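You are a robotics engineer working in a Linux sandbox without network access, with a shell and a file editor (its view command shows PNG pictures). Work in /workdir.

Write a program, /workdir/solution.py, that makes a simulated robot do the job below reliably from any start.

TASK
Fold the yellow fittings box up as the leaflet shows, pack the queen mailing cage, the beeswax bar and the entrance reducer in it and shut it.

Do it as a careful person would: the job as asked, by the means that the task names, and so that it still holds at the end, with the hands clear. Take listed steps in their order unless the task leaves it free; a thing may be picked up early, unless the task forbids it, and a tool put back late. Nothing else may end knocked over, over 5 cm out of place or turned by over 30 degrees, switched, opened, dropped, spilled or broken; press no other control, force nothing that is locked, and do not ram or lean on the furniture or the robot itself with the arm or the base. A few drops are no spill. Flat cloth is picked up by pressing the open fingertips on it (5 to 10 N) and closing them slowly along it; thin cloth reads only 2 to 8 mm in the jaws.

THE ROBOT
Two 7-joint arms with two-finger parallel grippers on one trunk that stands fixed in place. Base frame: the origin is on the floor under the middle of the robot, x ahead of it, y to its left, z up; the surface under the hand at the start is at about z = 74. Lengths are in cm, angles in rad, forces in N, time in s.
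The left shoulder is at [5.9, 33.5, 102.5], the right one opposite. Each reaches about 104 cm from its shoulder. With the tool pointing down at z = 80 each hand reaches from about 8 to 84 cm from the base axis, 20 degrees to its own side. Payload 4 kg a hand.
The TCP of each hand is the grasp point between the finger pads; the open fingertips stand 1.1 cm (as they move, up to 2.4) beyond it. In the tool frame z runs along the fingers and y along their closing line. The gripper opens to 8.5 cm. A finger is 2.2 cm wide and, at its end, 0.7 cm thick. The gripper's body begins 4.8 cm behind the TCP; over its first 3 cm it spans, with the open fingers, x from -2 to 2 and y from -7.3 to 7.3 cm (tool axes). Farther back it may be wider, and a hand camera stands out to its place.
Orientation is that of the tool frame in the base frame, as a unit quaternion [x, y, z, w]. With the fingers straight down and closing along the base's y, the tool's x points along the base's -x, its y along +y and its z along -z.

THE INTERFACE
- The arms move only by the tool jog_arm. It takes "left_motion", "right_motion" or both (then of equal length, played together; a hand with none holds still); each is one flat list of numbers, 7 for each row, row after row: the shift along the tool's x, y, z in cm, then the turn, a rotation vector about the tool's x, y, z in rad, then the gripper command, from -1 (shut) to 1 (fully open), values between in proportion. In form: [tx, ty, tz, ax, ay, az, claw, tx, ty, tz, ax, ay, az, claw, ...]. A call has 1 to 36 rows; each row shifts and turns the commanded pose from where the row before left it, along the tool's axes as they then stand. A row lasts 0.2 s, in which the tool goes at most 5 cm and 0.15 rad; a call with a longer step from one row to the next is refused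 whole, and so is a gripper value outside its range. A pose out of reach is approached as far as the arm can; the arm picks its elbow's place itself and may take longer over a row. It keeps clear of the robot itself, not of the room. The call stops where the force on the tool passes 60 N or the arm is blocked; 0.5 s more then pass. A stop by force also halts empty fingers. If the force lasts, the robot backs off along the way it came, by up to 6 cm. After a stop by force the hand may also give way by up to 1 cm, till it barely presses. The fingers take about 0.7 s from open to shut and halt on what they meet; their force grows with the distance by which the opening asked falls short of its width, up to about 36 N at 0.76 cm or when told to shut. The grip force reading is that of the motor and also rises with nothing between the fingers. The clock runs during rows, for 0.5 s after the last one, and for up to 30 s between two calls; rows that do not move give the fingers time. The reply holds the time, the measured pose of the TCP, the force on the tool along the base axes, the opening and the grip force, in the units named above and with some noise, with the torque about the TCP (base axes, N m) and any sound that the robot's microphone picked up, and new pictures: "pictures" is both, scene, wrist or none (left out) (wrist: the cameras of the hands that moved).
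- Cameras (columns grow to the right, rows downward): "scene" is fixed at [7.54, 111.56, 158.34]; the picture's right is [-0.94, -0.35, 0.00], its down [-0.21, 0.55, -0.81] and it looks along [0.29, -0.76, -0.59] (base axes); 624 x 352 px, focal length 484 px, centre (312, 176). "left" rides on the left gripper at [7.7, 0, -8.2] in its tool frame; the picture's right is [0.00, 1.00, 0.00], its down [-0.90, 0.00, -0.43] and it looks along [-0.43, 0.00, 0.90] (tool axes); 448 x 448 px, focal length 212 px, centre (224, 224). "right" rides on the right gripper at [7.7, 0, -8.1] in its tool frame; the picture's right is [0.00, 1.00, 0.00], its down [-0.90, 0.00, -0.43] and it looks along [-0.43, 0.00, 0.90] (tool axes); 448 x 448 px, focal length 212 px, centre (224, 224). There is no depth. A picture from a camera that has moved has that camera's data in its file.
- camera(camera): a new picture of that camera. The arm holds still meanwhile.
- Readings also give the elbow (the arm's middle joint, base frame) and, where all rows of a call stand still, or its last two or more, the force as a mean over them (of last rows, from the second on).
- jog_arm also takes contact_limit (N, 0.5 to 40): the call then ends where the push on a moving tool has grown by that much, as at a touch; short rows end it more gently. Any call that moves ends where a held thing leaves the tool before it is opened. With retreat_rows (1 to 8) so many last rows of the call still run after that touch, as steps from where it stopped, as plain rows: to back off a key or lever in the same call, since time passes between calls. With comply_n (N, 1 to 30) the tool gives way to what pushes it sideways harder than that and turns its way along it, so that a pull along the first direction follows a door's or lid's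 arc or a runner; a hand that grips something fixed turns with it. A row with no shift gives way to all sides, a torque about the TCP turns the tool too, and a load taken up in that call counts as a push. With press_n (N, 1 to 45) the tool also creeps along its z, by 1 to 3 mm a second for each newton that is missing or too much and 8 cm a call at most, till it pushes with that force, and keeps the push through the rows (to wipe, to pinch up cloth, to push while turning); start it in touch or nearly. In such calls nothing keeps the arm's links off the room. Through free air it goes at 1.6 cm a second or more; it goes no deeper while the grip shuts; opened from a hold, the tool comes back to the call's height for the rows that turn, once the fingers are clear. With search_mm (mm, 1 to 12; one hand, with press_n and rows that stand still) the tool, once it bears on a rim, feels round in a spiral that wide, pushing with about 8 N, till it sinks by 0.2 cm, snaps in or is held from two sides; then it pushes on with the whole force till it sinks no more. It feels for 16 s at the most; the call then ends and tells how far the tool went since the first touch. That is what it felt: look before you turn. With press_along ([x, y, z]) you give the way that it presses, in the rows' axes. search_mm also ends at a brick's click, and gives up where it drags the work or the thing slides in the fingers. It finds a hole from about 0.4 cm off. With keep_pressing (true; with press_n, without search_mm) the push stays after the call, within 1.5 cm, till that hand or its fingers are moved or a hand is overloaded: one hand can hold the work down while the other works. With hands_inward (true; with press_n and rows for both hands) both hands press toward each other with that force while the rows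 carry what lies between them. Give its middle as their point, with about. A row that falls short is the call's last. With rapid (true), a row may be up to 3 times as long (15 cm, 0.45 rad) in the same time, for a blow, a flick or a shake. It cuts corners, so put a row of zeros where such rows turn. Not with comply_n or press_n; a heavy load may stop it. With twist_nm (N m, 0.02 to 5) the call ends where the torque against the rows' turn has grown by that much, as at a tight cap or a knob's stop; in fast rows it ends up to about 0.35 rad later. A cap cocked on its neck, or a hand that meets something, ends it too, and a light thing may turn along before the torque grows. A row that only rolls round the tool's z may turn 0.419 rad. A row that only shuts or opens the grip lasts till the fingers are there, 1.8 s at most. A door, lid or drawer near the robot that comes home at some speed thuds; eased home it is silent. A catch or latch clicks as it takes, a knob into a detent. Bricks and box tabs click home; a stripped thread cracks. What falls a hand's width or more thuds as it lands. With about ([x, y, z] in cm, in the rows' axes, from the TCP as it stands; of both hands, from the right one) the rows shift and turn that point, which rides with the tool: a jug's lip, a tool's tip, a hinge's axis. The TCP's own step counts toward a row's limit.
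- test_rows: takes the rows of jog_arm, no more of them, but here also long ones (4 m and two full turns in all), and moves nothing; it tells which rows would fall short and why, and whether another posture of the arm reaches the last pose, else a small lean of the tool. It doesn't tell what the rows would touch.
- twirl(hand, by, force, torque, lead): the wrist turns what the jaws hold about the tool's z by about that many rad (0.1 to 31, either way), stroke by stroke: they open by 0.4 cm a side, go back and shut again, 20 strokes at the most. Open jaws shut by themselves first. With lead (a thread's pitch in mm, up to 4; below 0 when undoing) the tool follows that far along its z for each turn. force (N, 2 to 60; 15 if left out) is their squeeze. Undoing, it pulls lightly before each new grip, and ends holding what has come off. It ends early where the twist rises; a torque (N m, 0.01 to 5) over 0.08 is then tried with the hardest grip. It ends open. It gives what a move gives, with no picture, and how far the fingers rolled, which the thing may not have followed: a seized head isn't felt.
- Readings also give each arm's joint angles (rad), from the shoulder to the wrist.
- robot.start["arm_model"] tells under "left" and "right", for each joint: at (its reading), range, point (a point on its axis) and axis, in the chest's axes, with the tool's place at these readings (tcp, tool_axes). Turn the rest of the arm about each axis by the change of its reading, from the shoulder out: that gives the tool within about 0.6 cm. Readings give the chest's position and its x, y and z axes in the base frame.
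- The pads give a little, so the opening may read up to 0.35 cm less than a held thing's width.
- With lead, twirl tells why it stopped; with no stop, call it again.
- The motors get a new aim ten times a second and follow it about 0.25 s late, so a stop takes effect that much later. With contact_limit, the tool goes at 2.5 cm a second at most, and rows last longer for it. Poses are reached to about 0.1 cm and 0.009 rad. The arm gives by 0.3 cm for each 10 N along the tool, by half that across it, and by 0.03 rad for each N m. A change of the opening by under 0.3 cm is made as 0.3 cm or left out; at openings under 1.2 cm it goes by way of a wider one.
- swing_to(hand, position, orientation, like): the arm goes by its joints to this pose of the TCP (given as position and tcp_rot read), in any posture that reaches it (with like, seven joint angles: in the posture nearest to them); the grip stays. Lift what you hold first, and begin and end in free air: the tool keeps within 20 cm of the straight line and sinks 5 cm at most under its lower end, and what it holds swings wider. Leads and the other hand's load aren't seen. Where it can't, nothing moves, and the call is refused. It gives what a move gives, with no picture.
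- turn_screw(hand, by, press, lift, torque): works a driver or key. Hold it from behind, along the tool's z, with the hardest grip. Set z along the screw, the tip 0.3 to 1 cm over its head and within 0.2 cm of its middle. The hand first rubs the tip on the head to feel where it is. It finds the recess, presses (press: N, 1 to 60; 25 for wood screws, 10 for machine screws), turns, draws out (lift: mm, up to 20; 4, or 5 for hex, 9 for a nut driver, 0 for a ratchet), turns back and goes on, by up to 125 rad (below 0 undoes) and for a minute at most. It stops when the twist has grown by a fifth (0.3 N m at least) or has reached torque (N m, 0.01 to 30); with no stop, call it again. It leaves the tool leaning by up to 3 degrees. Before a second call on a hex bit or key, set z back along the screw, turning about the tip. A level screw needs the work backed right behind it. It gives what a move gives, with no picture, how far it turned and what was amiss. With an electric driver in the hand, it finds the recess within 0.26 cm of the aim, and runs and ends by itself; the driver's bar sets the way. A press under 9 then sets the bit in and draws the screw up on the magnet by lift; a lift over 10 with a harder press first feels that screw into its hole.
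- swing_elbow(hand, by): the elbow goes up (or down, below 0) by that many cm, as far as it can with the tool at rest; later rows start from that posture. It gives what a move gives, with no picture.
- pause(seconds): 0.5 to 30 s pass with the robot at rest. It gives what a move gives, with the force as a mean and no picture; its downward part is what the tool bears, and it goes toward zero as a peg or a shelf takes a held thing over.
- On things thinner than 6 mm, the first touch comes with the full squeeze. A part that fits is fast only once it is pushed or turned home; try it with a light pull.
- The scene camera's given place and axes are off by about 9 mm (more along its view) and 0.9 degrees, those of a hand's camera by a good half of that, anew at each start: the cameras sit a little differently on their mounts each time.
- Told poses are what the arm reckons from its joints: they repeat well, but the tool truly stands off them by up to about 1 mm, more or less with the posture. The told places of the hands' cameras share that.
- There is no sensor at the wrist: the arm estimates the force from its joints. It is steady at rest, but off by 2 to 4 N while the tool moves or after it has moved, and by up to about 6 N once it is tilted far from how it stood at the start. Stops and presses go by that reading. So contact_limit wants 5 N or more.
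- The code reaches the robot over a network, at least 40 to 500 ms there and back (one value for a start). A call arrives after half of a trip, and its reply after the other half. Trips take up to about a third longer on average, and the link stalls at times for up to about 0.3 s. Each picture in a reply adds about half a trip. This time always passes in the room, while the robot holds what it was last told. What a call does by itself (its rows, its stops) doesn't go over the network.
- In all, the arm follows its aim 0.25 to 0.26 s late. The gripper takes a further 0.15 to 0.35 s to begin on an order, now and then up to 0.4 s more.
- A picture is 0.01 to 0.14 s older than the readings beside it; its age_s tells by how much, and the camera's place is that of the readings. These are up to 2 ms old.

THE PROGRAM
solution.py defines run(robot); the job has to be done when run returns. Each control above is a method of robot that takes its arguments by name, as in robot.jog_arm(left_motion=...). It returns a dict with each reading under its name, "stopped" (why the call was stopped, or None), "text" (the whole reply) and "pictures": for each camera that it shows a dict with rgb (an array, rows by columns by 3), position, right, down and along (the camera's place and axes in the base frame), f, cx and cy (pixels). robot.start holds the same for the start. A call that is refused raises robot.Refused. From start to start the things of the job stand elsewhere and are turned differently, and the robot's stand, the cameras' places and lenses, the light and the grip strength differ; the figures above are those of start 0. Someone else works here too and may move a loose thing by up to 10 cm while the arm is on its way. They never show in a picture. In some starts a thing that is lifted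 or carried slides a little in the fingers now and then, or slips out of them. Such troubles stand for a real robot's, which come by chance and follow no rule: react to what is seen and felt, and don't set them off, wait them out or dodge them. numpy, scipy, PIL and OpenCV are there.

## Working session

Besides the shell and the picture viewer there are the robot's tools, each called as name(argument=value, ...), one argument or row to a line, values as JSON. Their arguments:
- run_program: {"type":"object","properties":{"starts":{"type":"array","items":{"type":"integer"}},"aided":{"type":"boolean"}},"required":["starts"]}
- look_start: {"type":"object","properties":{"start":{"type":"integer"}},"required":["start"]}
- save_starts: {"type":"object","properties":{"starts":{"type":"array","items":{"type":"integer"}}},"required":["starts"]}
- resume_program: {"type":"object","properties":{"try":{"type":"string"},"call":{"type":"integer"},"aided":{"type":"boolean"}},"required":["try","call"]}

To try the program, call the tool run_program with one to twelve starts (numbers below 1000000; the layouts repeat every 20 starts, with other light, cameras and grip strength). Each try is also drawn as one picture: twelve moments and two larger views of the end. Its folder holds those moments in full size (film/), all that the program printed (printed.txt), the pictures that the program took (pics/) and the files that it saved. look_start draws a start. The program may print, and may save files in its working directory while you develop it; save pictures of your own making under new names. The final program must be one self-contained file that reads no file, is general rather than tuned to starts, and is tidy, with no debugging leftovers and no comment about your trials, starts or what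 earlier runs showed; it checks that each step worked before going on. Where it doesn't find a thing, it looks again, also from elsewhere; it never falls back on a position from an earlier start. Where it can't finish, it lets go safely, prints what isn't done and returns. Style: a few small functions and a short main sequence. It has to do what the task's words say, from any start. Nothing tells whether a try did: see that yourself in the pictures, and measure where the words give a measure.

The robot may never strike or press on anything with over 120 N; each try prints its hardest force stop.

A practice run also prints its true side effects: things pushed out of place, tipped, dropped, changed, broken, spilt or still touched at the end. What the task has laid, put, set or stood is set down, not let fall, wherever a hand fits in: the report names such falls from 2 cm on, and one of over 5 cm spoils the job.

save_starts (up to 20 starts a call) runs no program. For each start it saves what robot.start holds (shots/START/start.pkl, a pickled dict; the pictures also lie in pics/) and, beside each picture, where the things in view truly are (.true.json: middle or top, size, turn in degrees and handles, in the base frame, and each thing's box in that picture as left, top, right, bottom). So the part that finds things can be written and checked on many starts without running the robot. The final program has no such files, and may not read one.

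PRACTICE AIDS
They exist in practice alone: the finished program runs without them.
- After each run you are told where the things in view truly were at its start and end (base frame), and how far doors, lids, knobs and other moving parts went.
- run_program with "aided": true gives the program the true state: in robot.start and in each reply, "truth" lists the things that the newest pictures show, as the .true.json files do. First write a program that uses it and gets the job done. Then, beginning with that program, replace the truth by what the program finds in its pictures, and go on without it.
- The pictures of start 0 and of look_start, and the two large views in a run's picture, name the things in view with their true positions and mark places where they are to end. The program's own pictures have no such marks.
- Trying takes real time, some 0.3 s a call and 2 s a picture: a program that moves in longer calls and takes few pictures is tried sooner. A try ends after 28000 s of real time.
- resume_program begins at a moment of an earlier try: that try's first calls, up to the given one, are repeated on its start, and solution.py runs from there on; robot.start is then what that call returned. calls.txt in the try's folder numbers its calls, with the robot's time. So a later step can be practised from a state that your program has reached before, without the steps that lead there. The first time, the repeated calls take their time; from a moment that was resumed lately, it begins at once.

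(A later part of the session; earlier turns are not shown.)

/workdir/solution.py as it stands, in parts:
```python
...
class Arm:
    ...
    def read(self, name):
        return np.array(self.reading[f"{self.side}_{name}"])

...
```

```bash
cd /workdir && sed -n 330,760p solution.py
```

```text
    def find(self, views):
        """Search the whole table for the box."""
        points = []
        for faces, _, _ in self.solids((0, 0, 0)):
            rim, middle = rim_points([(faces, 0, 0)])[0], faces[1].mean(0)
            points += [middle + share * (rim[::int(4 / share)] - middle) - [0, 0, TABLE] for share in (0.4, 0.8)]
        points, masks = np.vstack(points), [card_mask(view) - table_mask(view) for view in views]
        grid, headings = table_grid(np.arange(24, 72, 1.5), np.arange(-12, 48, 1.5)), range(-60, 61, 5)
        for _ in range(2):
            x, y, heading = self.place = best_place(views, masks, points, np.ones(len(points)), grid, headings)[1]
            grid, headings = table_grid(*np.add.outer([x, y], np.arange(-3, 3, 0.5))), heading + np.arange(-6, 7)
        return self.settle(views, coarse=True)

    def follow(self, views):
        """Bring the place up to date, searching ever more widely while the pictures fit badly."""
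        start, tries = self.place, []
        wider = functools.partial(self.settle, coarse=True)
        for search, enough in ((self.settle, 0.75), (wider, 0.45), (self.find, 0)):
            self.place = start
            tries.append((search(views) - 0.02 * len(tries), *self.place))
            if max(tries)[0] > enough:
                break
        share, *place = max(tries)
        self.place = np.array(place)
        if share < 0.3:
            raise Trouble("the box cannot be made out")

    def measure(self, views, *panels):
        """Try panels at all of their angles and keep those that the pictures bear out best."""
        def score(angles):
            expected, found = agreement(views, self.solids(angles=zip(panels, angles)))
            return found - 0.3 * expected

        spans = [range(-48, 121, 4) if "ear" in panel else range(0, 109, 4) for panel in panels]
        self.angles.update(zip(panels, max(itertools.product(*spans), key=score)))
        self.settle(views, panels)
        return self.angles[panels[0]]

    def settle(self, views, panels=(), coarse=False):
        """Fit the place and the bent hinges. Tells what share of the box's edges is then seen."""
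        names = list(self.angles)
        values = fit(views, lambda trial: self.solids(trial[:3], zip(names, trial[3:])),
                     [*self.place, *self.angles.values()],
                     np.array([1, 1, 2, *[4 if name in panels else 1 for name in names]]), (4, 2, 1, 1)[not coarse:])
        expected, found = agreement(views, self.solids(values[:3], zip(names, values[3:])))
        self.place = values[:3]
        self.angles.update((name, angle) for name, angle in zip(names, values[3:]) if name in panels)
        return found / max(expected, 300)


# ---------------------------------------------------------------- the arms

DOWN = np.diag([-1.0, 1.0, -1.0])
WRIST = 33.3
SWIVEL = {"left": -0.8, "right": -0.35}


def attitude(yaw, lean_x, lean_y):
    return turn(-lean_y, lean_x) @ turn(z=yaw) @ DOWN


def finger_length(opening):
    """How far the fingertips stand beyond the TCP."""
    return np.interp(opening, [2.1, 4.24, 6.44, 7.5, 8.52], [2.39, 2.23, 1.76, 1.45, 1.07])


def in_steps(start, way, step, twist=8.0):
    """The poses of the rows that lead from start through the poses of a way."""
    rows = []
    for goal in way:
        change = goal - start
        angle = abs(change[3]) + np.hypot(*change[4:6])
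        count = int(max(np.linalg.norm(change[:3]) / step, angle / twist)) + 1
        rows += [np.append((start + change * k / count)[:6], goal[6]) for k in range(1, count + 1)]
        start = goal
    return rows


def as_motion(start, rows):
    """Poses as the flat list of steps that jog_arm takes."""
    motion = []
    for row in rows:
        axes = attitude(*start[3:6])
        motion += [*axes.T @ (row - start)[:3],
                   *Rotation.from_matrix(axes.T @ attitude(*row[3:6])).as_rotvec(),
                   np.clip(row[6] / 4.26 - 1, -1, 1)]
        start = row
    return [float(value) for value in motion]


class Arm:
    def __init__(self, robot, side, box):
        self.robot, self.side, self.box = robot, side, box
        self.sign = 1 if side == "left" else -1
        self.shoulder = np.add(robot.start["arm_model"][side]["point"][1], robot.start["chest position"])
        self.reading, self.carrying, self.clicks = robot.start, False, 0
        self.mount, self.offset = np.zeros(6), np.zeros(3)  # the errors of its camera's place and of its told poses
        roll = np.degrees(self.read("joint angles")[6])
        self.aim = np.array([0, 0, 0, self.sign * (160 - roll), 0, 0, self.read("grip_width")])
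        self.aim = self.measured()

    def read(self, name):
        return np.array(self.reading[f"{self.side}_{name}"])

    def view(self):
        picture = self.robot.camera(camera=self.side)["pictures"][self.side]
        return View({**picture, "position": picture["position"] - self.offset}, self.read("grip_width"), self.mount)

    def measured(self):
        """The pose that the hand has, with the opening last asked for."""
        axes = Rotation.from_quat(self.read("tcp_rot")).as_matrix()
        lean = -np.degrees(axes[:2, 2]) / np.sinc(np.arccos(min(1, -axes[2, 2])) / np.pi)
        rest = attitude(self.aim[3], *lean).T @ axes
        yaw = self.aim[3] - np.degrees(np.arctan2(rest[1, 0], rest[0, 0]))
        return np.array([*self.read("position") - self.offset, yaw, *lean, self.aim[6]])

    def height(self):
        """The fingertips' height over the table."""
        pose = self.measured()
        return pose[2] + attitude(*pose[3:6])[2, 2] * finger_length(self.read("grip_width")) - TABLE

    def over(self, tip, yaw, lean=(0, 0), opening=0.0, off=(0, 0)):
        """The pose that brings the point off of the fingertips to tip, given in the base frame.

        The hand leans a little more or less where its wrist would be too near to the
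        shoulder or too far from it.
        """
        tip, lean = np.add(tip, [0, 0, TABLE]), np.array(lean, float)
        for _ in range(3):
            arm = tip - WRIST * attitude(0, *lean)[:, 2] - self.shoulder
            span = np.linalg.norm(arm)
            excess = span - np.clip(span, 25.5, 71.5)
            lean -= np.degrees(excess / WRIST) * arm[:2] / np.linalg.norm(arm[:2])
        tcp = tip - attitude(yaw, *lean) @ [*off, finger_length(opening)]
        return np.array([*tcp, yaw, *lean, opening])

    def at(self, tip, yaw, lean=(0, 0), opening=0.0, off=(0, 0)):
        """As over, but in the box frame."""
        x, y, heading = self.box.place
        axes = turn(z=heading)
        return self.over(axes @ tip + [x, y, 0], yaw + heading, axes[:2, :2] @ lean, opening, off)

    def move(self, way, step=4.0, twist=8.0, **options):
        """Go through the poses of a way. Tells whether a touch that was asked for ended it."""
        rows = in_steps(self.aim, way, step, twist)
        while rows:
            motion = {self.side + "_motion": as_motion(self.aim, rows[:36])}
            self.reading = self.robot.jog_arm(**motion, **options)
            self.clicks += self.reading["text"].count("click")
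            why = self.reading["stopped"] or re.search(r".*out of reach.*|$", self.reading["text"])[0]
            done = int(re.search(r"row (\d+)|$", why)[1] or 36)
            self.aim, rows = rows[:done][-1], rows[done:]
            if "as was asked" in why:
                self.aim = np.append(self.measured()[:3], self.aim[3:])
                return True
            if why or "press_n" in options:
                goal, self.aim = self.aim, self.measured()
            if re.search(r"short by 0\.[0-5] cm and 0\.0", why):
                continue
            if "held thing left" in why and not self.carrying:
                rows = in_steps(self.aim, [goal] + rows, step, twist)
            elif why:
                raise Trouble(why)
        return False

    def shifted(self, shift=(0, 0, 0), opening=None):
        return np.array([*self.aim[:3] + shift, *self.aim[3:6], self.aim[6] if opening is None else opening])

    def grip(self, opening):
        self.move([self.shifted(opening=opening)] * 5)
        return self.read("grip_width")

    def touch(self, goal):
        return self.move([goal], step=0.25, contact_limit=5)

    def press(self, force):
        """Press straight down, and keep pressing till the hand moves again."""
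        down = [float(value) for value in -attitude(*self.aim[3:6])[2]]
        self.move([self.aim] * 8, press_n=force, keep_pressing=True, press_along=down)

    def rise(self, height):
        """Lift the fingertips straight up to at least that height, easing off a press first."""
        for _ in range(2):
            up = height - self.height()
            if up > 0.5:
                self.aim = self.measured()
                tip = self.aim[:3] + attitude(*self.aim[3:6])[:, 2] * finger_length(self.aim[6])
                top = self.over((*tip[:2], height), self.aim[3], self.aim[4:6], self.aim[6])
                self.move([self.shifted((0, 0, min(up, z))) for z in (0.5, 1.0, 2.0)] + [top])
                self.aim = self.measured()

    def relax(self):
        """Swing the elbow back to its usual side, where it is clear of the other arm and of the room."""
        joints = self.read("joint angles")
        missing = SWIVEL[self.side] - joints[2]
        if abs(missing) > 0.3 and not self.carrying:
            joints[2] = np.clip(joints[2] + 2 * missing, -3, 3)
            self.reading = self.robot.swing_to(hand=self.side, position=self.read("position").tolist(),
                                               orientation=self.read("tcp_rot").tolist(), like=joints.tolist())
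            self.aim = self.measured()

    def let_go(self):
        """Put down what the hand holds, open it a little and draw it back, unwinding a wrist that is at its end."""
        self.aim, holding = self.measured(), self.carrying and self.read("grip_width") > self.aim[6] + 0.2
        self.carrying = False
        if holding:
            self.touch(self.shifted((0, 0, -self.height())))
        roll, back = self.read("joint angles")[6], np.zeros(7)
        back[3] = self.sign * np.degrees(roll - np.clip(roll, -2.8, 2.8))
        if self.height() < 15:
            self.grip(min(self.read("grip_width") + 1.5, 8.5))
            back[:3] = -8 * attitude(*self.aim[3:6])[:, 2]
        self.move([self.aim + share * back for share in (0.12, 0.25, 1)], step=1)

    def travel(self, goal, height=11.0):
        """Go up to a clear height, across, and down to goal."""
        self.rise(height)
        above = goal.copy()
        above[2] = max(goal[2], TABLE + height + finger_length(goal[6]))
        self.move([above])
        if height > 10:
            self.relax()
        if np.linalg.norm(goal - self.aim) > 0.15 and self.move([goal], step=1, contact_limit=12):
            raise Trouble(f"the {self.side} hand met something on its way down")
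        for allowed in (0.2, 0.25, 0.5):
            error = self.measured() - goal
            if np.linalg.norm(error[:3]) < allowed and np.linalg.norm(error[3:6]) < 6 * allowed:
                self.aim[:3] += error[:3] / 2
                return
            self.aim = self.measured()
            self.move([goal])
        raise Trouble(f"the {self.side} hand does not get to its place")


# ---------------------------------------------------------------- folding

def hover(job, arm, pose_at, height=11.0):
    """Bring a hand over its place on the box, and follow the box if that has moved."""
    for _ in range(3):
        goal = pose_at(height)
        arm.travel(goal, height)
        job.look()
        if np.linalg.norm((pose_at(height) - goal)[:3]) < 1.0:
            return
    raise Trouble("the box keeps moving")


def keep_at_work_place(job):
    """Bring the box back if it has been moved far; the step then begins anew."""
    if np.any(np.abs(job.box.place - job.work_place) > [3, 4, 10]):
        job.overview()
        if job.box.angles.get("inner wall", 0) > 80:
            clamp_front(job)
        else:
            slide_blank(job)
        raise Trouble("the box had been moved")


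def pin(job, arm, u, v, yaw, lean=0.0, opening=3.0):
    """Hold the card down on the table with the fingertips."""
    off = (-1.1 * np.sign(round(attitude(yaw, 0, lean)[2, 0], 1)), 0)

    def pose_at(z):
        return arm.at((u, v, z), yaw, (0, lean), opening, off)

    hover(job, arm, pose_at)
    keep_at_work_place(job)
    arm.move([pose_at(1.5)])
    if not arm.touch(pose_at(-0.5)):
        raise Trouble("the hand found nothing to hold down")
    arm.press(30)


def across(arm, hinge, out, yaw):
    """Poses in the plane across a hinge: the fingers' inner side r out from it and z up."""
    off = (-1.1 * np.sign(attitude(yaw, 0, 0)[:2, 0] @ out), 0)
    return lambda r, z: arm.at((*np.add(hinge, np.multiply(out, r)), z), yaw, opening=3, off=off)


def pry_up(job, arm, at, width, top=70):
    """Raise a panel that lies flat: push the fingertips on its cut edge and lift that."""
    hover(job, arm, lambda z: at(width + 1, z))
    arm.move([at(width + 1, 0.8)])
    arm.touch(at(width + 1, -0.3))
    floor = np.clip(arm.height(), 0.03, 0.12)
    radius = width - 1.3
    arm.move([at(width + 0.8, floor), at(radius, floor)], step=0.4)
    arc = [(radius + angle / 175, angle) for angle in range(10, top + 1, 10)]
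    arm.move([at(r * cos(angle), floor + r * sin(angle)) for r, angle in arc], step=0.8)
    clear = width + 0.8
    arm.move([at(clear * cos(top), clear * sin(top)), at(width + 1.5, clear * sin(top))], step=1)


def sweep(at, width, first, last):
    """The way on which the fingers lead a raised panel from one angle to another."""
    radius = width - 0.75
    return [at(width * cos(angle) + 0.15, min(radius - 0.2, width * sin(angle) - 1.3)) if angle <= 90
            else at(radius * cos(angle) + 0.15 * sin(angle), 0.15 + radius * sin(angle) - 0.15 * cos(angle))
            for angle in np.linspace(first, last, int(abs(last - first) / 7) + 2)]


def get_under(job, arm, at, width, panel):
    """Put the fingertips beside a panel's edge, with that raised enough to go under it."""
    for _ in range(3):
        if job.box.angles.get(panel, 0) > 18:
            hover(job, arm, lambda z: at(width + 1.5, z))
            return arm.move([at(width + 1.5, 0.75)])
        pry_up(job, arm, at, width)
        arm.travel(at(width - 2, 11))
        job.box.angles[panel] = 26
        job.look()
        job.measure(panel)
    raise Trouble(f"the {panel} does not lift")


def fold_side(job, side):
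    """Fold a side well past upright, so that it springs back to upright."""
    folder, holder = (job.right, job.left) if side == NEAR else (job.left, job.right)
    panel = NAMES[side] + " side"
    at = across(folder, (8.65 * side, 0), (side, 0), 0 if side == NEAR else 180)
    folder.travel(at(9, 14))
    pin(job, holder, -5.5 * side, 0, 180 if side == NEAR else 0)
    get_under(job, folder, at, 4.8, panel)
    folder.move(sweep(at, 4.8, 25, 150))
    r, z = -3.9, 1.6
    for _ in range(12):
        folder.move([at(r, z)], step=0.3)
        if folder.height() < 1.85:
            break
        deeper = np.clip(folder.height() - 1.8, 0.15, 0.4)
        r, z = r - 0.4 * deeper, z - deeper
    folder.move(sweep(at, 4.8, 150, 75) + [at(3, 3.9), at(3, 11)])
    job.overview({panel: 85, NAMES[side] + " front ear": -34, NAMES[side] + " back ear": -34})
    return job.measure(panel) > 78


def fold_ear(job, arm, side, end, yaw):
    """Swing an ear in with the shut fingers, far enough that it stays square."""
    half_u, half_v = (1.1, 0.8) if yaw % 180 == 0 else (0.8, 1.1)

    def behind(angle, z=1.3):
        gap = 0.15 + half_u * abs(cos(angle)) + half_v * abs(sin(angle))
        inward, along = 4 * sin(angle) - gap * cos(angle), 4 * cos(angle) + gap * sin(angle)
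        lean = (10 * side * cos(angle), 10 * end * sin(angle))
        return arm.at((side * (8.65 - inward), end * (7.32 + along), z), yaw, lean)

    hover(job, arm, lambda z: behind(-62, z))
    angles = [*np.linspace(-62, 165, 24), 165, 165, 165, *np.linspace(150, 65, 7)]
    arm.move([behind(angle) for angle in angles] + [behind(65, 11)])


def fold_ears(job, arm, end, yaw, least):
    ears = {side: f"{name} {'front' if end == FRONT else 'back'} ear" for side, name in NAMES.items()}
    for side, ear in ears.items():
        if job.box.angles[ear] < least:
            fold_ear(job, arm, side, end, yaw)
            job.box.angles[ear] = 84
    job.overview()
    return min(job.measure(ear) for ear in ears.values()) >= least


def fold_front_ears(job):
    pin(job, job.left, 0, 6, 90, lean=25)
    job.box.angles.update({"near side": 82, "far side": 82})
    return fold_ears(job, job.right, FRONT, 0, 70)


def on_inner_wall(front_wall, wall_top, inner_wall, out):
    """(v, z) of a point on the inner wall's outer face, at these angles of the three hinges."""
    a, b, c = np.cumsum([front_wall, wall_top, inner_wall])
    return np.array([-7.65 - 4.81 * cos(a) - 0.67 * cos(b) - out * cos(c) - 0.15 * sin(c),
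                     0.15 + 4.81 * sin(a) + 0.67 * sin(b) + out * sin(c) - 0.15 * cos(c)])


def front_finger(arm, point, lean, opening, thickness=0.0):
    """The pose that brings the finger on the box's side to a point (v, z)."""
    return arm.at((4.5, *point), -180, (0, -lean), opening, (0, -opening / 2 - thickness))


def lift_front(job):
    """Bend the front panels up till a finger fits under their edge."""
    arm, angles = job.right, job.box.angles
    for _ in range(5):
        if angles.get("front wall", 0) < 30:
            pry_up(job, arm, across(arm, (0, -7.65), (0, -1), -90), 10.0, top=60)
            angles.update({"front wall": 8, "wall top": 12})
        hover(job, arm, lambda z: front_finger(arm, (-19.5, z), 40, 0, 0.7))
        if on_inner_wall(job.measure("front wall", "wall top"), angles["wall top"], 0, 4.5)[1] > 2.0:
            return
    raise Trouble("the front wall does not lift")


def roll_front(job):
    """Raise the front wall and roll the inner wall down over the ears, between the jaws."""
    arm = job.right
    finger = functools.partial(front_finger, arm)
    arm.move([finger((-19.5, 3), 40, 0, 0.7)])
    arm.move([finger((v, 1.4), 40, 0, 0.7) for v in (-19.5, -15.3)], step=1, contact_limit=15)
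    points = [on_inner_wall(11 + 77 * f, 12 + 10 * f, 1 + 5 * f, 3.2) for f in np.linspace(0, 1, 10)]
    arm.move([finger(point, 40, np.interp(point[1], [5, 8], [0, 5.35]), 0.7) for point in points], step=1)
    arm.move([finger(on_inner_wall(90, top, inner, 3.3), 40, 5.35, thickness)
              for top, inner, thickness in ((35, 10, 0.5), (48, 16, 0.25), (60, 24, 0))], step=0.4)
    way = []
    for top, inner in ((65, 35), (65, 53), (66, 69), (68, 82), (70, 92), (75, 97), (80, 100)):
        point = on_inner_wall(90, top, inner, 3.3)
        jaws = point - [-7.8, min(2.4, point[1])]
        way.append(finger(point, np.degrees(np.arctan2(jaws[1], jaws[0])), np.hypot(*jaws)))
    arm.move(way, step=0.3, twist=3)


def seat_tabs(job):
    """With the walls pinched together, press on the wall top till the tabs click into the slots."""
    left, right = job.left, job.right

    def pose_at(z):
        return left.at((-6, -7.0, z), 0, (-14, 12), off=(1.1, 0))

    left.travel(pose_at(6.6), 10)
    left.touch(pose_at(4.5))
    for _ in range(3):
        if left.clicks + right.clicks < 2:
            right.grip(0.3)
            left.press(35)
            right.grip(1.22)


def fold_front(job):
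    pin(job, job.left, 0, 6, 90, lean=25)
    job.left.clicks = job.right.clicks = 0
    lift_front(job)
    roll_front(job)
```

```bash
cd /workdir && sed -n 760,1215p solution.py
```

```text
    roll_front(job)
    seat_tabs(job)
    if not job.left.clicks + job.right.clicks:
        job.overview({"front wall": 50, "wall top": 55, "inner wall": 55})
        return False
    job.overview({"front wall": 89.5, "wall top": 87, "inner wall": 93.5, "near side": 89.3, "far side": 89.3,
                  "near front ear": 89.6, "far front ear": 89.6})
    return True


def clamp_pose(arm, z=2.2, opening=0.0, tilt=0.0):
    """The jaws on either side of the front wall, with the tray tilted about its front edge."""
    tip = turn(x=tilt) @ [0, 0.48, z] - [0, 7.8, 0]
    return arm.at(tip, -180, (0, -tilt), opening)


def move_tray(job, place):
    """Slide the box to a place with the hand that clamps its front wall."""
    job.box.place = place
    job.right.move([clamp_pose(job.right)], step=0.7, twist=1)


def clamp_front(job):
    arm = job.right
    hover(job, arm, lambda z: clamp_pose(arm, z, 3.5))
    if arm.move([clamp_pose(arm, 6, 3.5), clamp_pose(arm, 2.2, 3.5)], step=1, contact_limit=10):
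        raise Trouble("the fingers came down on the front wall")
    if not 0.6 < arm.grip(0) < 1.4:
        raise Trouble("the front wall is not between the fingers")
    if np.any(np.abs(job.box.place - job.work_place) > [2, 2, 5]):
        move_tray(job, job.work_place)


def fold_back_ears(job):
    clamp_front(job)
    return fold_ears(job, job.left, BACK, 270, 80)


def on_lid(back_wall, lid, out):
    """(v, z) of a point on the lid's outer face, at these angles of the two hinges."""
    slope = back_wall + lid
    return np.array([7.65 + 4.81 * cos(back_wall) + out * cos(slope) + 0.15 * sin(slope),
                     0.15 + 4.81 * sin(back_wall) + out * sin(slope) - 0.15 * cos(slope)])


def under_lid(arm, point, u=0.0):
    return arm.at((u, *point), 180, (0, 50), off=(0, 0.7))


def raise_back(job):
    """Raise the back wall with the lid.

    The right hand, clamped on the front wall, draws the tray clear of what stands to the left
    and tips it, so that the other hand gets under the lid.
    """
    left, right = job.left, job.right
    out = 12.6 if job.box.angles.get("flap", 0) > 30 else 16.5
    clamp_front(job)
    move_tray(job, job.work_place - [0, 11, 0])
    left.travel(under_lid(left, (32.5, 1.6)), 22)
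    right.move([clamp_pose(right, tilt=10)], twist=3)
    if left.move([under_lid(left, (12.46 + out, 1.6))], step=1, contact_limit=10):
        raise Trouble("the hand does not get under the lid")
    right.move([clamp_pose(right)], twist=3)
    angles = [*range(10, 91, 10), 90, 70, 50, 35, 20]
    way = [under_lid(left, on_lid(angle, 8, np.interp(angle, [40, 80], [out, 10]))) for angle in angles]
    left.move(way + [under_lid(left, (32.5, 10))], step=2)
    left.rise(22)
    move_tray(job, job.work_place)
    job.overview({"back wall": 37, "lid": 5})
    return job.measure("back wall", "lid") > 14 and job.box.angles["back wall"] + job.box.angles["lid"] > 23


def lay_lid_back(job):
    """Lay the lid on the table again, where its wings and flap can be creased."""
    arm = job.left
    clamp_front(job)
    points = [on_lid(angle, 0, 12) + [-0.8 * sin(angle), 0.3 + 0.8 * cos(angle)] for angle in range(55, 0, -10)]
    arm.travel(arm.at((0, 14, 20), 180, (0, 15)), 22)
    arm.move([arm.at((0, *point), 180, (0, 15)) for point in points + [(24.4, 0.45)] * 3], step=2)
    job.overview({"back wall": 7, "lid": 4})
    return job.measure("back wall", "lid") < 15


def crease(job, panel, hinge, out, yaw, top):
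    """Fold a wing or the flap over to top; it keeps a good half of that."""
    arm = job.left
    at = across(arm, hinge, out, yaw)
    arm.travel(arm.at((0, 35, 17), max(yaw, 60), opening=3), 17)
    pin(job, job.right, 3 if out[0] < 0 else -3, 16.5, -90, lean=-30, opening=4.5)
    job.box.flat = "lid"
    get_under(job, arm, at, 3.9, panel)
    dwell = [at(-3.2, 0.3)] + [at(-3.2, -0.1)] * 3 if top > 160 else sweep(at, 3.9, top, top)
    arm.move(sweep(at, 3.9, 25, top) + dwell + sweep(at, 3.9, top, 50) + [at(3.5, 3), at(3.5, 11)])
    kept = 0.57 * (top - 12)
    job.overview({panel: kept})
    return job.measure(panel) > kept - 12


# ---------------------------------------------------------------- shutting

def astride_lid(arm, lid, opening, tilt):
    """One finger on the lid and the other outside the flap; tilt turns the hand off the lid's plane."""
    return arm.at((3, *on_lid(90, lid, 8)), 180, (0, 90 - lid - tilt), opening, (0, -opening / 2))


def shut_lid(job):
    """Swing the lid over, squeeze the flap in behind the front wall and push the lid home."""
    left, right = job.left, job.right

    def on_wall(z):
        return right.at((-3, -7.4, z), -180, (0, -45), 1.5, (0, -0.75))

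    hover(job, right, on_wall)
    keep_at_work_place(job)
    right.move([on_wall(6)])
    right.touch(on_wall(4.5))
    right.press(15)
    job.look()
    edge = on_lid(job.measure("back wall", "lid"), job.box.angles["lid"], 14.3)
    left.travel(under_lid(left, (edge[0] + 4, 7), 3), 22)
    stations = [(22, 5, 11), (45, 8, 12), (60, 8, 11), (75, 8, 10)] + [(90, lid, 8.5) for lid in (10, 20, 30, 40)]
    left.move([under_lid(left, on_lid(*station), 3) for station in stations], step=2)
    left.move([astride_lid(left, 45, 0, 0)] + [astride_lid(left, 45, min(w, 8.4), -3) for w in range(11)])
    left.move([astride_lid(left, 52, 8.4, 5), astride_lid(left, 58, 8.4, 17)], step=1)
    left.move([astride_lid(left, 58, 8.4 - 2.2 * f, 17 + 9 * f) for f in (*np.linspace(0, 1, 7), 1, 1)])
    left.move([astride_lid(left, lid, 6.2, 26) for lid in (65, 70, 75, 78)], step=0.3)
    left.move([astride_lid(left, 78, 6.2 + 1.2 * f, 26 - 8 * f) for f in np.linspace(0, 1, 4)]
              + [astride_lid(left, 80, 7.4, 8)])
    right.aim = right.measured()
    right.move([right.shifted(-8 * attitude(*right.aim[3:6])[:, 2])], step=1)
    left.move([astride_lid(left, lid, 7.4, tilt) for lid, tilt in ((86, -2), (90, -7), (92, -9))], step=0.5)
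    job.overview({"back wall": 88, "lid": 92, "flap": 87, "near wing": 89, "far wing": 89})
    tucked = job.measure("back wall", "lid") + job.box.angles["lid"] > 174
    return tucked and min(job.measure(name + " wing") for name in NAMES.values()) > 35


# ---------------------------------------------------------------- carrying the things

def look_around(job):
    """Views of the table and of the box from the right hand, one after the other."""
    arm = job.right
    x, y, _ = job.box.place
    for tip, lean in (((44, -8, 17), 0), ((54, -9, 17), -15), ((x + 3, y - 6, 17), 0), ((38, -18, 17), 0),
                      ((54, -20, 17), -15), ((x - 12, y - 8, 20), 0), ((x + 10, y - 8, 20), -10)):
        arm.travel(arm.over(tip, 0, (lean, 0), 8.5), 17)
        yield arm.view()


def grasp_pose(arm, place, z, opening):
    """Across a thing at a place, within the wrist's range, and leaning off the leaflet if the camera faces it."""
    most = np.degrees(np.arctan2(*(place[:2] - arm.shoulder[:2])[::-1])) - 8
    yaw = most - (most - place[2]) % 180
    lean = np.interp(yaw, [-120, -90], [14, 0])
    return arm.over((*place[:2], z), yaw, (lean * cos(yaw), lean * sin(yaw)), opening)


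def close_in(job, thing):
    """Bring the open hand over a thing, following it if it has moved. Gives its place and the last view."""
    arm, place = job.right, thing.place
    for _ in range(4):
        aimed = place
        arm.travel(grasp_pose(arm, aimed, 8, thing.kind.width + 2.2), 9)
        view = arm.view()
        places = [seen.place for seen in job.unpacked(view, thing.kind)]
        if not places:
            raise Trouble("the thing is no longer where it was")
        place = min(places, key=lambda seen: np.linalg.norm((seen - aimed)[:2]))
        if np.linalg.norm((place - aimed)[:2]) < 1.5:
            return place, view
    raise Trouble("the thing keeps moving")


def pick_up(job, thing):
    """Grip a thing where both fingers have room. Gives the poses that bring its middle to a place."""
    arm, kind = job.right, thing.kind
    job.misses.append(thing.place[:2])
    place, view = close_in(job, thing)
    middle, lean = np.array([*place[:2], 0]), arm.aim[4:6].copy()
    yaw = arm.aim[3] + (place[2] - arm.aim[3] + 90) % 180 - 90
    fingers = table_grid((-1.3, 0, 1.3), np.outer([-1, 1], np.add([1.3, 2.2, 3.1], kind.width / 2)).ravel())
    along = max(np.outer([0, 1.2, -1.2, 2.4, -2.4], turn(z=yaw)[:, 0]),
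                key=lambda shift: free_table([view], job.box, fingers @ turn(z=yaw).T + middle + shift).sum())
    arm.move([arm.over(middle + along + [0, 0, 6], yaw, lean, kind.width + 2.2)])
    if arm.move([arm.shifted((0, 0, -5.42))], step=0.5, contact_limit=8):
        raise Trouble("a finger came down on something beside the thing")
    if not any(arm.grip(size - 0.6) > size - 0.4 for size in (kind.width, kind.height, 1.0)):
        raise Trouble("the thing is not between the fingers")
    arm.carrying, opening = True, arm.aim[6]
    job.misses.pop()

    def holding(pose, goal, heading):
        axes = turn(z=heading - yaw)
        return pose(goal + axes @ along, heading, axes[:2, :2] @ lean, opening)

    return holding


def set_down(arm, pose_at):
    if arm.read("grip_width") < arm.aim[6] + 0.2:
        raise Trouble("the thing slipped out of the fingers")
    if not arm.move([pose_at(2)], step=1, contact_limit=8):
        arm.touch(pose_at(-0.2))
    if arm.height() > 1.5:
        arm.rise(7)
        raise Trouble("the thing came down on something else")
    arm.carrying = False
    arm.grip(arm.aim[6] + 1.5)
    arm.rise(9)


def pack(job, kind, lane):
    """Lay the palest thing of a kind that is not yet packed lengthwise in its lane of the box."""
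    arm, things = job.right, []
    for view in look_around(job):
        things = max(things, job.worth_trying(view, kind), key=len)
        if len(things) >= (2 if kind is BAR and not job.filled else 1):
            break
    if not things:
        job.misses.clear()
        raise Trouble("the thing is not to be seen")
    holding = pick_up(job, things[0])

    def pose_at(z, v=0.2):
        return holding(arm.at, (lane, v, z), -90)

    hover(job, arm, lambda z: pose_at(z, -16), 4 if in_frame(arm.aim[:2], job.box.place)[1] < -15 else 7)
    arm.travel(pose_at(7), 7)
    set_down(arm, pose_at)
    job.filled.append(lane)
    return True


# ---------------------------------------------------------------- making room

def in_frame(points, place):
    return (points - place[:2]) @ turn(z=place[2])[:2, :2]


def find_blank(job):
    if job.box.find([job.left.view(), job.right.view()]) > 0.5:
        return True
    job.left.travel(job.left.over((*np.random.uniform([40, 10], [52, 28]), 30), 0, opening=8.5), 24)
    return False


def calibrate(job, arm, stations):
    """Look at the blank from several sides, and fit the camera's true place along with the blank's."""
    views = []
    for u, v, z, yaw in stations:
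        arm.travel(arm.at((u, v, z), yaw, opening=8.5), 12)
        views.append(arm.view())

    def solids(values):
        for view in views:
            view.mount = values[3:]
        return job.box.solids(values[:3])

    values = fit(views, solids, [*job.box.place, *arm.mount], np.array([9, 9, 9, *[0.6] * 6]), (4, 4, 4, 2, 1, 1))
    if any(found < 0.6 * expected for expected, found in (agreement([view], solids(values)) for view in views)):
        job.box.find(views[-1:])
        raise Trouble("the views of the blank do not agree")
    job.box.place, arm.mount = values[:3], values[3:]
    return values[:3]


def choose_work_place(job):
    """A place for the box that leaves the hands room before the leaflet and before what stands to the left."""
    job.left.travel(job.left.over((46, 34, 22), 90, opening=8.5), 18)
    views = [job.left.view()]

    def free_up_to(grid, axis):
        blocked = (~free_table(views, job.box, grid)).sum(axis=1 - axis, keepdims=True) > 1
        return np.where(blocked, grid[..., axis], np.inf).min()

    x = np.clip(free_up_to(table_grid(range(42, 66), range(15, 43)), 0) - 21, 37, 44)
    y = np.clip(free_up_to(table_grid(np.arange(35, x + 14), range(54, 72)), 1) - 50, 8, 20)
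    return np.array([x, y, 0])


def survey(job):
    """Learn the cameras' true places and how the two arms' told poses differ, and choose the work place."""
    left, right = job.left, job.right
    for arm in (left, right):
        arm.travel(arm.over((*arm.aim[:2], 24), 20 * arm.sign, opening=8.5), 24)
    square = -job.box.place[2]
    place = calibrate(job, left, ((4, 6, 20, square), (4, 24, 17, square + 25), (0, 17, 4, 90), (-4, 10, 14, 180)))
    job.work_place = choose_work_place(job)
    left.travel(left.over((42, place[1] + 32, 22), 90), 22)
    gap = calibrate(job, right, ((4, -16, 16, square - 15), (4, 0, 20, square), (0, -12, 4, -90), (-4, -6, 14, -180)))
    gap = (gap - place)[:2]
    if np.linalg.norm(gap) > 0.7:
        return False
    right.offset[:2] += gap
    right.aim, job.box.place = right.measured(), place
    return True


def in_the_way(job, points, margin):
    """Which points the blank passes on its way to the work place, or the hand that folds it there."""
    passed = np.zeros(points.shape[:-1], bool)
    for share in np.linspace(0, 1, 12):
        spots = in_frame(points[..., :2], job.box.place + share * (job.work_place - job.box.place))
        passed |= (abs(spots[..., 0]) < 14 + margin) & (spots[..., 1] > -18 - margin - 3 * (share == 1))
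    return passed


def put_aside(job, thing, views):
    """Lay a thing on the freest spot of the table."""
    arm, grid = job.right, table_grid(range(24, 76), range(-40, 10))
    free = free_table(views, job.box, grid) & ~in_the_way(job, grid, 2)
    room = cv2.distanceTransform(np.pad(np.uint8(free), 1), cv2.DIST_L2, 5)
    room = cv2.erode(room, np.ones((int(thing.kind.length) - 1, 1)))[1:-1, 1:-1]
    x, y, _ = grid.reshape(-1, 3)[np.argmax(room * (abs(grid[..., 0] - 49) < 17) * (grid[..., 1] > -29))]
    holding = pick_up(job, thing)
    arm.travel(holding(arm.over, (x, y, 4), -10), 4)
    set_down(arm, lambda z: holding(arm.over, (x, y, z), -10))


def clear_away(job):
    """Put aside what lies on the blank or in its way."""
    views = list(itertools.islice(look_around(job), 4))
    for view, kind in itertools.product(views, (BAR, REDUCER)):
        for thing in job.worth_trying(view, kind):
            x, y, heading = thing.place
            if in_the_way(job, [x, y] + kind.length * np.outer([-0.5, 0, 0.5], [cos(heading), sin(heading)]), 2).any():
                put_aside(job, thing, views)
                return False
    return True


def drag(job, poses):
    """Press the fingertips on the blank and draw it toward the work place, a little too far as they slip."""
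    box, arms = job.box, (job.left, job.right)
    for arm in arms:
        arm.travel(poses(1.5)[arm])
        arm.touch(poses(-0.5)[arm])
    start, ways = box.place, []
    for share in np.linspace(0, 1.15, 30):
        box.place = start + share * (job.work_place - start)
        ways.append(poses(0))
    box.place = job.work_place
    motions = {arm.side + "_motion": as_motion(ways[0][arm], [way[arm] for way in ways[:1] * 5 + ways]) for arm in arms}
    reading = job.robot.jog_arm(**motions, press_n=15)
    for arm in arms:
        arm.reading = reading
        arm.aim = arm.measured()
    for arm in arms:
        arm.rise(11)


def slide_blank(job):
    """Bring the blank to the work place with both hands, content with less from round to round."""
    def poses(z):
        return {job.left: job.left.at((3, 22, z), 90, opening=3), job.right: job.right.at((-2, -11, z), -90, opening=3)}

    for leeway in np.linspace(1, 2.5, 8):
        job.left.travel(poses(11)[job.left])
        hover(job, job.right, lambda z: poses(z)[job.right])
        if np.all(np.abs(job.work_place - job.box.place) < leeway * np.array([1.0, 1.5, 3.5])):
            job.overview()
            return True
        drag(job, poses)
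    return False
# ---------------------------------------------------------------- the job

class Job:
    def __init__(self, robot):
        self.robot, self.box, self.views, self.work_place = robot, Box(), [], None
        self.filled, self.misses = [], []  # the lanes that are packed, and the places of grasps that failed
        self.left, self.right = Arm(robot, "left", self.box), Arm(robot, "right", self.box)

    def look(self):
        self.views = [self.left.view(), self.right.view()]
        self.box.follow(self.views)

    def measure(self, *panels):
        return self.box.measure(self.views, *panels)

    def unpacked(self, view, kind):
        """The things of a kind that a view shows on this side of the lid, but for those laid in the box."""
        things = [(thing, *in_frame(thing.place[:2], self.box.place)) for thing in find_things(view, kind, self.box)]
        return [thing for thing, u, v in things if v < 8 and all(np.hypot(u - lane, v) > 3 for lane in self.filled)]

    def worth_trying(self, view, kind):
        """As unpacked, but for those that the hand has twice found not to be there."""
        return [thing for thing in self.unpacked(view, kind)
                if sum(np.linalg.norm(thing.place[:2] - place) < 2.5 for place in self.misses) < 2]

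    def overview(self, expected=()):
        """Take both hands off the box and look at it from above, expecting these new angles."""
        if self.right.height() < 4 and self.right.aim[6] < 1.3:
            self.right.grip(3.5)
        self.left.rise(22)
        self.right.rise(11)
        stations = (self.right, (6, -14, 22), 0), (self.left, (2, 21, 22), 18)
        for arm, tip, yaw in stations[::1 if self.right.aim[1] > self.box.place[1] + 8 else -1]:
            arm.travel(arm.at(tip, yaw - self.box.place[2], opening=8.5), 22)
        self.box.angles.update(expected)
        self.box.flat = "floor"
        self.look()

    def carry_out(self, tries, step, *details):
        """Repeat a step till its own check is passed; after a trouble, let go and begin it anew."""
        trouble = None
        for _ in range(tries):
            try:
                if trouble and self.work_place is not None:
                    self.overview()
                trouble = None
                if step(self, *details):
                    return True
            except (Trouble, self.robot.Refused) as error:
                trouble = error
                print(f"{step.__name__}: {trouble}")
                self.let_go()
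        return False

    def let_go(self):
        for arm in (self.left, self.right):
            try:
                arm.let_go()
            except (Trouble, self.robot.Refused) as error:
                print(f"letting go: {error}")


STEPS = [
    ("find the blank", 4, find_blank),
    ("survey the table", 3, survey),
    ("clear the blank's way", 10, clear_away),
    ("slide the blank to the work place", 4, slide_blank),
    ("fold up the near side", 4, fold_side, NEAR),
    ("fold up the far side", 4, fold_side, FAR),
    ("fold in the front ears", 4, fold_front_ears),
    ("roll the front wall over and seat its tabs", 4, fold_front),
    ("fold in the back ears", 4, fold_back_ears),
    ("raise the back wall", 3, raise_back),
    ("lay the lid back", 3, lay_lid_back),
    ("crease the flap", 3, crease, "flap", (0, 26.75), (0, 1), 270, 108),
    ("crease the far wing", 3, crease, "far wing", (8.2, 20.3), (1, 0), 180, 170),
    ("crease the near wing", 3, crease, "near wing", (-8.2, 20.3), (-1, 0), 0, 170),
    ("stand the lid up", 3, raise_back),
    ("pack the queen mailing cage", 8, pack, BAR, -4.6),
    ("pack the beeswax bar", 8, pack, BAR, 4.6),
    ("pack the entrance reducer", 8, pack, REDUCER, 0.0),
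    ("shut the lid", 3, shut_lid)]


def run(robot):
    job = Job(robot)
    for number, (_, *step) in enumerate(STEPS):
        if not job.carry_out(*step):
            job.let_go()
            print("Not done: " + "; ".join(name for name, *_ in STEPS[number:]))
            return
    print("The box is folded, packed and shut.")
```

```bash
cd /workdir && printf '\n\n' >> dev/src/g_rest.py && dev/mk3 final && python3 - <<'E'
import ast,re
src=open('solution.py').read()
t=ast.parse(src)
defs=[n.name for n in ast.walk(t) if isinstance(n,(ast.FunctionDef,ast.ClassDef))]
for d in defs:
    if len(re.findall(r'\b'+d+r'\b',src))<2 : print('unused',d)
for n in t.body:
    if isinstance(n,(ast.Import,ast.ImportFrom)):
        for a in n.names:
            nm=(a.asname or a.name)
            if len(re.findall(r'\b'+nm+r'\b',src))<2: print('unused import',nm)
    if isinstance(n,ast.Assign):
        for x in ast.walk(n.targets[0]):
            if isinstance(x,ast.Name) and len(re.findall(r'\b'+x.id+r'\b',src))<2: print('unused const',x.id)
for f in ast.walk(t):
    if isinstance(f,ast.FunctionDef):
        st={x.id for x in ast.walk(f) if isinstance(x,ast.Name) and isinstance(x.ctx,ast.Store)}|{a.arg for a in f.args.args}
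        ld={x.id for x in ast.walk(f) if isinstance(x,ast.Name) and isinstance(x.ctx,ast.Load)}
        u=st-ld-{'_','self'}
        if u: print(f.name,u)
print(max(len(l) for l in src.splitlines()), 'DEBUG' in src, 'truth' in src, 'open(' in src, '\n\n\n\n' in src)
print([i for i,l in enumerate(src.splitlines()) if l.startswith('# ---') and src.splitlines()[i-1]!=''])
E
cp solution.py dev/final_v2.py
```

```text
unused run
reducer_mask {'painted'}
120 False False False False
[]
```

run_program(
  starts=[300,301,302,303,304,305,306,307,308,309],
  aided=false,
)

```text
start 300: the program ran to its end; ended at 1267 s after 557 calls; force stops 0; side effects: none; picture: runs/063_start300/film.png
truly, at the start (base frame, cm): yellow fittings box middle [41.7, 14.9, 74.1], turned 17.0 degrees; queen mailing cage middle [33.3, -14.4, 75.0], turned -122.0 degrees; yellow fittings box inside top [41.7, 15.0, 74.3], turned 17.0 degrees; beeswax bar middle [42.2, -12.7, 74.9], turned -73.0 degrees; entrance reducer middle [70.0, -4.1, 74.9], turned -130.0 degrees; yellow fittings box right side middle [52.3, 18.1, 74.1], turned to 0.0 degrees (shut 90.0, open 0.0); yellow fittings box right back ear middle [49.4, 27.6, 74.1], turned to 0.0 degrees (shut 90.0, open 0.0); yellow fittings box back wall middle [38.8, 24.5, 74.1], turned to -0.0 degrees (shut 90.0, open 0.0); yellow fittings box right front ear middle [55.3, 8.2, 74.1], turned to -0.0 degrees (shut 90.0, open 0.0); yellow fittings box inner wall middle [46.2, 0.0, 74.1], turned to 0.0 degrees (shut 90.0, open 0.0); yellow fittings box front wall middle [44.6, 5.2, 74.1], turned to -0.0 degrees (shut 90.0, open 0.0); yellow fittings box wall top middle [45.4, 2.6, 74.1], turned to -0.0 degrees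 (shut 90.0, open 0.0); yellow fittings box right lid wing middle [45.6, 36.8, 74.1], turned to 0.0 degrees (shut 90.0, open 0.0); yellow fittings box left front ear middle [34.1, 1.9, 74.1], turned to -0.0 degrees (shut 90.0, open 0.0); yellow fittings box lid middle [36.1, 33.7, 74.1], turned to 0.0 degrees (shut 90.0, open 0.0); yellow fittings box left side middle [31.1, 11.7, 74.1], turned to 0.0 degrees (shut 90.0, open 0.0)
truly, at the end (base frame, cm): yellow fittings box inside top [44.1, 20.3, 74.3], turned 0.0 degrees; yellow fittings box wall top middle [44.0, 12.8, 79.0], turned to 84.1 degrees (shut 90.0, open 0.0); yellow fittings box front wall middle [44.0, 12.4, 76.6], turned to 89.4 degrees (shut 90.0, open 0.0); yellow fittings box inner wall middle [44.0, 13.1, 76.7], turned to 95.1 degrees (shut 90.0, open 0.0); yellow fittings box lid flap middle [44.0, 13.6, 76.4], turned to 84.9 degrees (shut 90.0, open 0.0); yellow fittings box lid middle [44.1, 20.8, 78.7], turned to 94.7 degrees (shut 90.0, open 0.0); yellow fittings box back wall middle [44.1, 27.9, 76.6], turned to 87.5 degrees (shut 90.0, open 0.0); yellow fittings box right side middle [52.7, 20.1, 76.6], turned to 89.6 degrees (shut 90.0, open 0.0); yellow fittings box right lid wing middle [52.3, 20.5, 76.8], turned to 88.3 degrees (shut 90.0, open 0.0); yellow fittings box left lid wing middle [35.8, 20.6, 76.8], turned to 88.3 degrees (shut 90.0, open 0.0); yellow fittings box left side middle [35.4, 20.2, 76.6], turned to 89.6 degrees (shut 90.0, open 0.0); fittings box leaflet middle [80.8, 27.6, 87.3], turned -94.0 degrees
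truly, parts that move: yellow fittings box right side turns from 90 (shut) to 0 (open) degrees: 0 at the start, 0 to 160 on the way, 89.6 at the end; yellow fittings box right back ear turns from 90 (shut) to 0 (open) degrees: 0 at the start, -74.6 to 90.1 on the way, 89.6 at the end; yellow fittings box back wall turns from 90 (shut) to 0 (open) degrees: -0 at the start, -1.7 to 90.5 on the way, 87.5 at the end; yellow fittings box right front ear turns from 90 (shut) to 0 (open) degrees: -0 at the start, -74.6 to 98.5 on the way, 89.6 at the end; yellow fittings box inner wall turns from 90 (shut) to 0 (open) degrees: 0 at the start, -0.4 to 120.4 on the way, 95.1 at the end; yellow fittings box front wall turns from 90 (shut) to 0 (open) degrees: -0 at the start, -0.1 to 91.5 on the way, 89.4 at the end; yellow fittings box wall top turns from 90 (shut) to 0 (open) degrees: -0 at the start, -0 to 92.3 on the way, 84.1 at the end; yellow fittings box right lid wing turns from 90 (shut) to 0 (open) degrees: 0 at the start, 0 to 112.1 on the way, 88.3 at the end
The box is folded, packed and shut.

start 301: the program ran to its end; ended at 1253 s after 601 calls; force stops 1, the hardest at 60 N; side effects: none; picture: runs/063_start301/film.png
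truly, at the start (base frame, cm): yellow fittings box middle [37.9, 11.3, 74.1], turned 6.0 degrees; queen mailing cage middle [59.7, -7.0, 75.0], turned 42.0 degrees; yellow fittings box inside top [37.9, 11.5, 74.3], turned 6.0 degrees; beeswax bar middle [41.8, -13.8, 74.9], turned 21.0 degrees; entrance reducer middle [31.3, -18.1, 74.9], turned 115.0 degrees; yellow fittings box right back ear middle [47.8, 22.5, 74.1], turned to 0.0 degrees (shut 90.0, open 0.0); yellow fittings box right side middle [48.9, 12.5, 74.1], turned to 0.0 degrees (shut 90.0, open 0.0); fittings box leaflet middle [73.9, 23.1, 87.3], turned -101.0 degrees; yellow fittings box right lid wing middle [45.7, 32.2, 74.1], turned to 0.0 degrees (shut 90.0, open 0.0); yellow fittings box back wall middle [36.8, 21.3, 74.1], turned to -0.0 degrees (shut 90.0, open 0.0); yellow fittings box lid middle [35.8, 30.8, 74.1], turned to 0.0 degrees (shut 90.0, open 0.0); yellow fittings box right front ear middle [50.0, 2.4, 74.1], turned to -0.0 degrees (shut 90.0, open 0.0); yellow fittings box inner wall middle [39.6, -4.1, 74.1], turned to 0.0 degrees (shut 90.0, open 0.0); yellow fittings box wall top middle [39.3, -1.4, 74.1], turned to -0.0 degrees (shut 90.0, open 0.0); yellow fittings box front wall middle [39.0, 1.3, 74.1], turned to -0.0 degrees (shut 90.0, open 0.0); yellow fittings box left back ear middle [25.8, 20.1, 74.1], turned to 0.0 degrees (shut 90.0, open 0.0)
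truly, at the end (base frame, cm): yellow fittings box inside top [42.2, 20.2, 74.3], turned 0.0 degrees; yellow fittings box wall top middle [42.1, 12.7, 79.0], turned to 83.2 degrees (shut 90.0, open 0.0); yellow fittings box front wall middle [42.1, 12.3, 76.6], turned to 89.4 degrees (shut 90.0, open 0.0); yellow fittings box inner wall middle [42.1, 13.1, 76.7], turned to 95.9 degrees (shut 90.0, open 0.0); yellow fittings box lid flap middle [42.1, 13.5, 76.5], turned to 85.1 degrees (shut 90.0, open 0.0); yellow fittings box lid middle [42.2, 20.7, 78.7], turned to 94.6 degrees (shut 90.0, open 0.0); yellow fittings box back wall middle [42.3, 27.8, 76.6], turned to 87.5 degrees (shut 90.0, open 0.0); yellow fittings box right side middle [50.9, 20.0, 76.6], turned to 89.6 degrees (shut 90.0, open 0.0); yellow fittings box right lid wing middle [50.4, 20.4, 76.8], turned to 88.4 degrees (shut 90.0, open 0.0); yellow fittings box left lid wing middle [33.9, 20.6, 76.8], turned to 88.4 degrees (shut 90.0, open 0.0); yellow fittings box left side middle [33.5, 20.1, 76.6], turned to 89.6 degrees (shut 90.0, open 0.0); fittings box leaflet middle [73.9, 23.1, 87.3], turned -101.0 degrees; follower board middle [49.0, 78.5, 81.7], turned -90.0 degrees; slotted separator middle [44.0, 78.5, 78.7], turned -90.0 degrees; board rack middle [46.5, 78.5, 76.1], turned -90.0 degrees
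truly, parts that move: yellow fittings box right back ear turns from 90 (shut) to 0 (open) degrees: 0 at the start, -74.1 to 90 on the way, 89.6 at the end; yellow fittings box right side turns from 90 (shut) to 0 (open) degrees: 0 at the start, 0 to 159.9 on the way, 89.6 at the end; yellow fittings box right lid wing turns from 90 (shut) to 0 (open) degrees: 0 at the start, 0 to 109.4 on the way, 88.4 at the end; yellow fittings box back wall turns from 90 (shut) to 0 (open) degrees: -0 at the start, -1.6 to 90.5 on the way, 87.5 at the end; yellow fittings box lid turns from 90 (shut) to 0 (open) degrees: 0 at the start, -0.7 to 94.6 on the way, 94.6 at the end; yellow fittings box right front ear turns from 90 (shut) to 0 (open) degrees: -0 at the start, -74.1 to 98.3 on the way, 89.6 at the end; yellow fittings box inner wall turns from 90 (shut) to 0 (open) degrees: 0 at the start, -0.7 to 120.7 on the way, 95.9 at the end; yellow fittings box wall top turns from 90 (shut) to 0 (open) degrees: -0 at the start, -0 to 92.2 on the way, 83.2 at the end
fold_side: stopped in row 8 (left hand): the force on the tool passed its limit at 60 N (the readings are from after the stop); the commanded pose is now the measured one
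The box is folded, packed and shut.

start 302: the program ran to its end; ended at 1456 s after 570 calls; force stops 0; side effects: none; picture: runs/063_start302/film.png
truly, at the start (base frame, cm): yellow fittings box middle [47.1, 25.6, 74.1], turned -9.0 degrees; queen mailing cage middle [42.2, -8.5, 75.0], turned 167.0 degrees; yellow fittings box inside top [47.1, 25.7, 74.3], turned -9.0 degrees; beeswax bar middle [42.8, 0.0, 74.9], turned 92.0 degrees; entrance reducer middle [63.9, -2.1, 74.9], turned -123.0 degrees; yellow fittings box back wall middle [48.7, 35.5, 74.1], turned to -0.0 degrees (shut 90.0, open 0.0); yellow fittings box left side middle [36.2, 27.3, 74.1], turned to 0.0 degrees (shut 90.0, open 0.0); yellow fittings box right side middle [58.0, 23.8, 74.1], turned to 0.0 degrees (shut 90.0, open 0.0); yellow fittings box front wall middle [45.5, 15.6, 74.1], turned to -0.0 degrees (shut 90.0, open 0.0); yellow fittings box left back ear middle [37.8, 37.2, 74.1], turned to 0.0 degrees (shut 90.0, open 0.0); yellow fittings box right back ear middle [59.6, 33.7, 74.1], turned to 0.0 degrees (shut 90.0, open 0.0); yellow fittings box wall top middle [45.0, 12.9, 74.1], turned to -0.0 degrees (shut 90.0, open 0.0); yellow fittings box left front ear middle [34.5, 17.2, 74.1], turned to -0.0 degrees (shut 90.0, open 0.0); yellow fittings box right front ear middle [56.3, 13.7, 74.1], turned to -0.0 degrees (shut 90.0, open 0.0); yellow fittings box inner wall middle [44.6, 10.2, 74.1], turned to 0.0 degrees (shut 90.0, open 0.0); yellow fittings box lid middle [50.3, 44.9, 74.1], turned to 0.0 degrees (shut 90.0, open 0.0)
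truly, at the end (base frame, cm): yellow fittings box inside top [44.1, 20.0, 74.3], turned 0.0 degrees; yellow fittings box wall top middle [44.1, 12.5, 79.0], turned to 81.4 degrees (shut 90.0, open 0.0); yellow fittings box front wall middle [44.1, 12.2, 76.6], turned to 89.5 degrees (shut 90.0, open 0.0); yellow fittings box inner wall middle [44.1, 12.9, 76.7], turned to 97.7 degrees (shut 90.0, open 0.0); yellow fittings box lid flap middle [44.1, 13.3, 76.8], turned to 86.4 degrees (shut 90.0, open 0.0); yellow fittings box lid middle [44.1, 20.6, 78.9], turned to 93.3 degrees (shut 90.0, open 0.0); yellow fittings box back wall middle [44.0, 27.6, 76.6], turned to 87.4 degrees (shut 90.0, open 0.0); yellow fittings box right lid wing middle [52.3, 20.3, 77.0], turned to 88.5 degrees (shut 90.0, open 0.0); yellow fittings box right side middle [52.7, 19.9, 76.6], turned to 89.3 degrees (shut 90.0, open 0.0); yellow fittings box left lid wing middle [35.8, 20.3, 77.0], turned to 88.5 degrees (shut 90.0, open 0.0); yellow fittings box left side middle [35.4, 19.8, 76.6], turned to 89.3 degrees (shut 90.0, open 0.0); fittings box leaflet middle [80.0, 40.5, 87.3], turned -74.0 degrees
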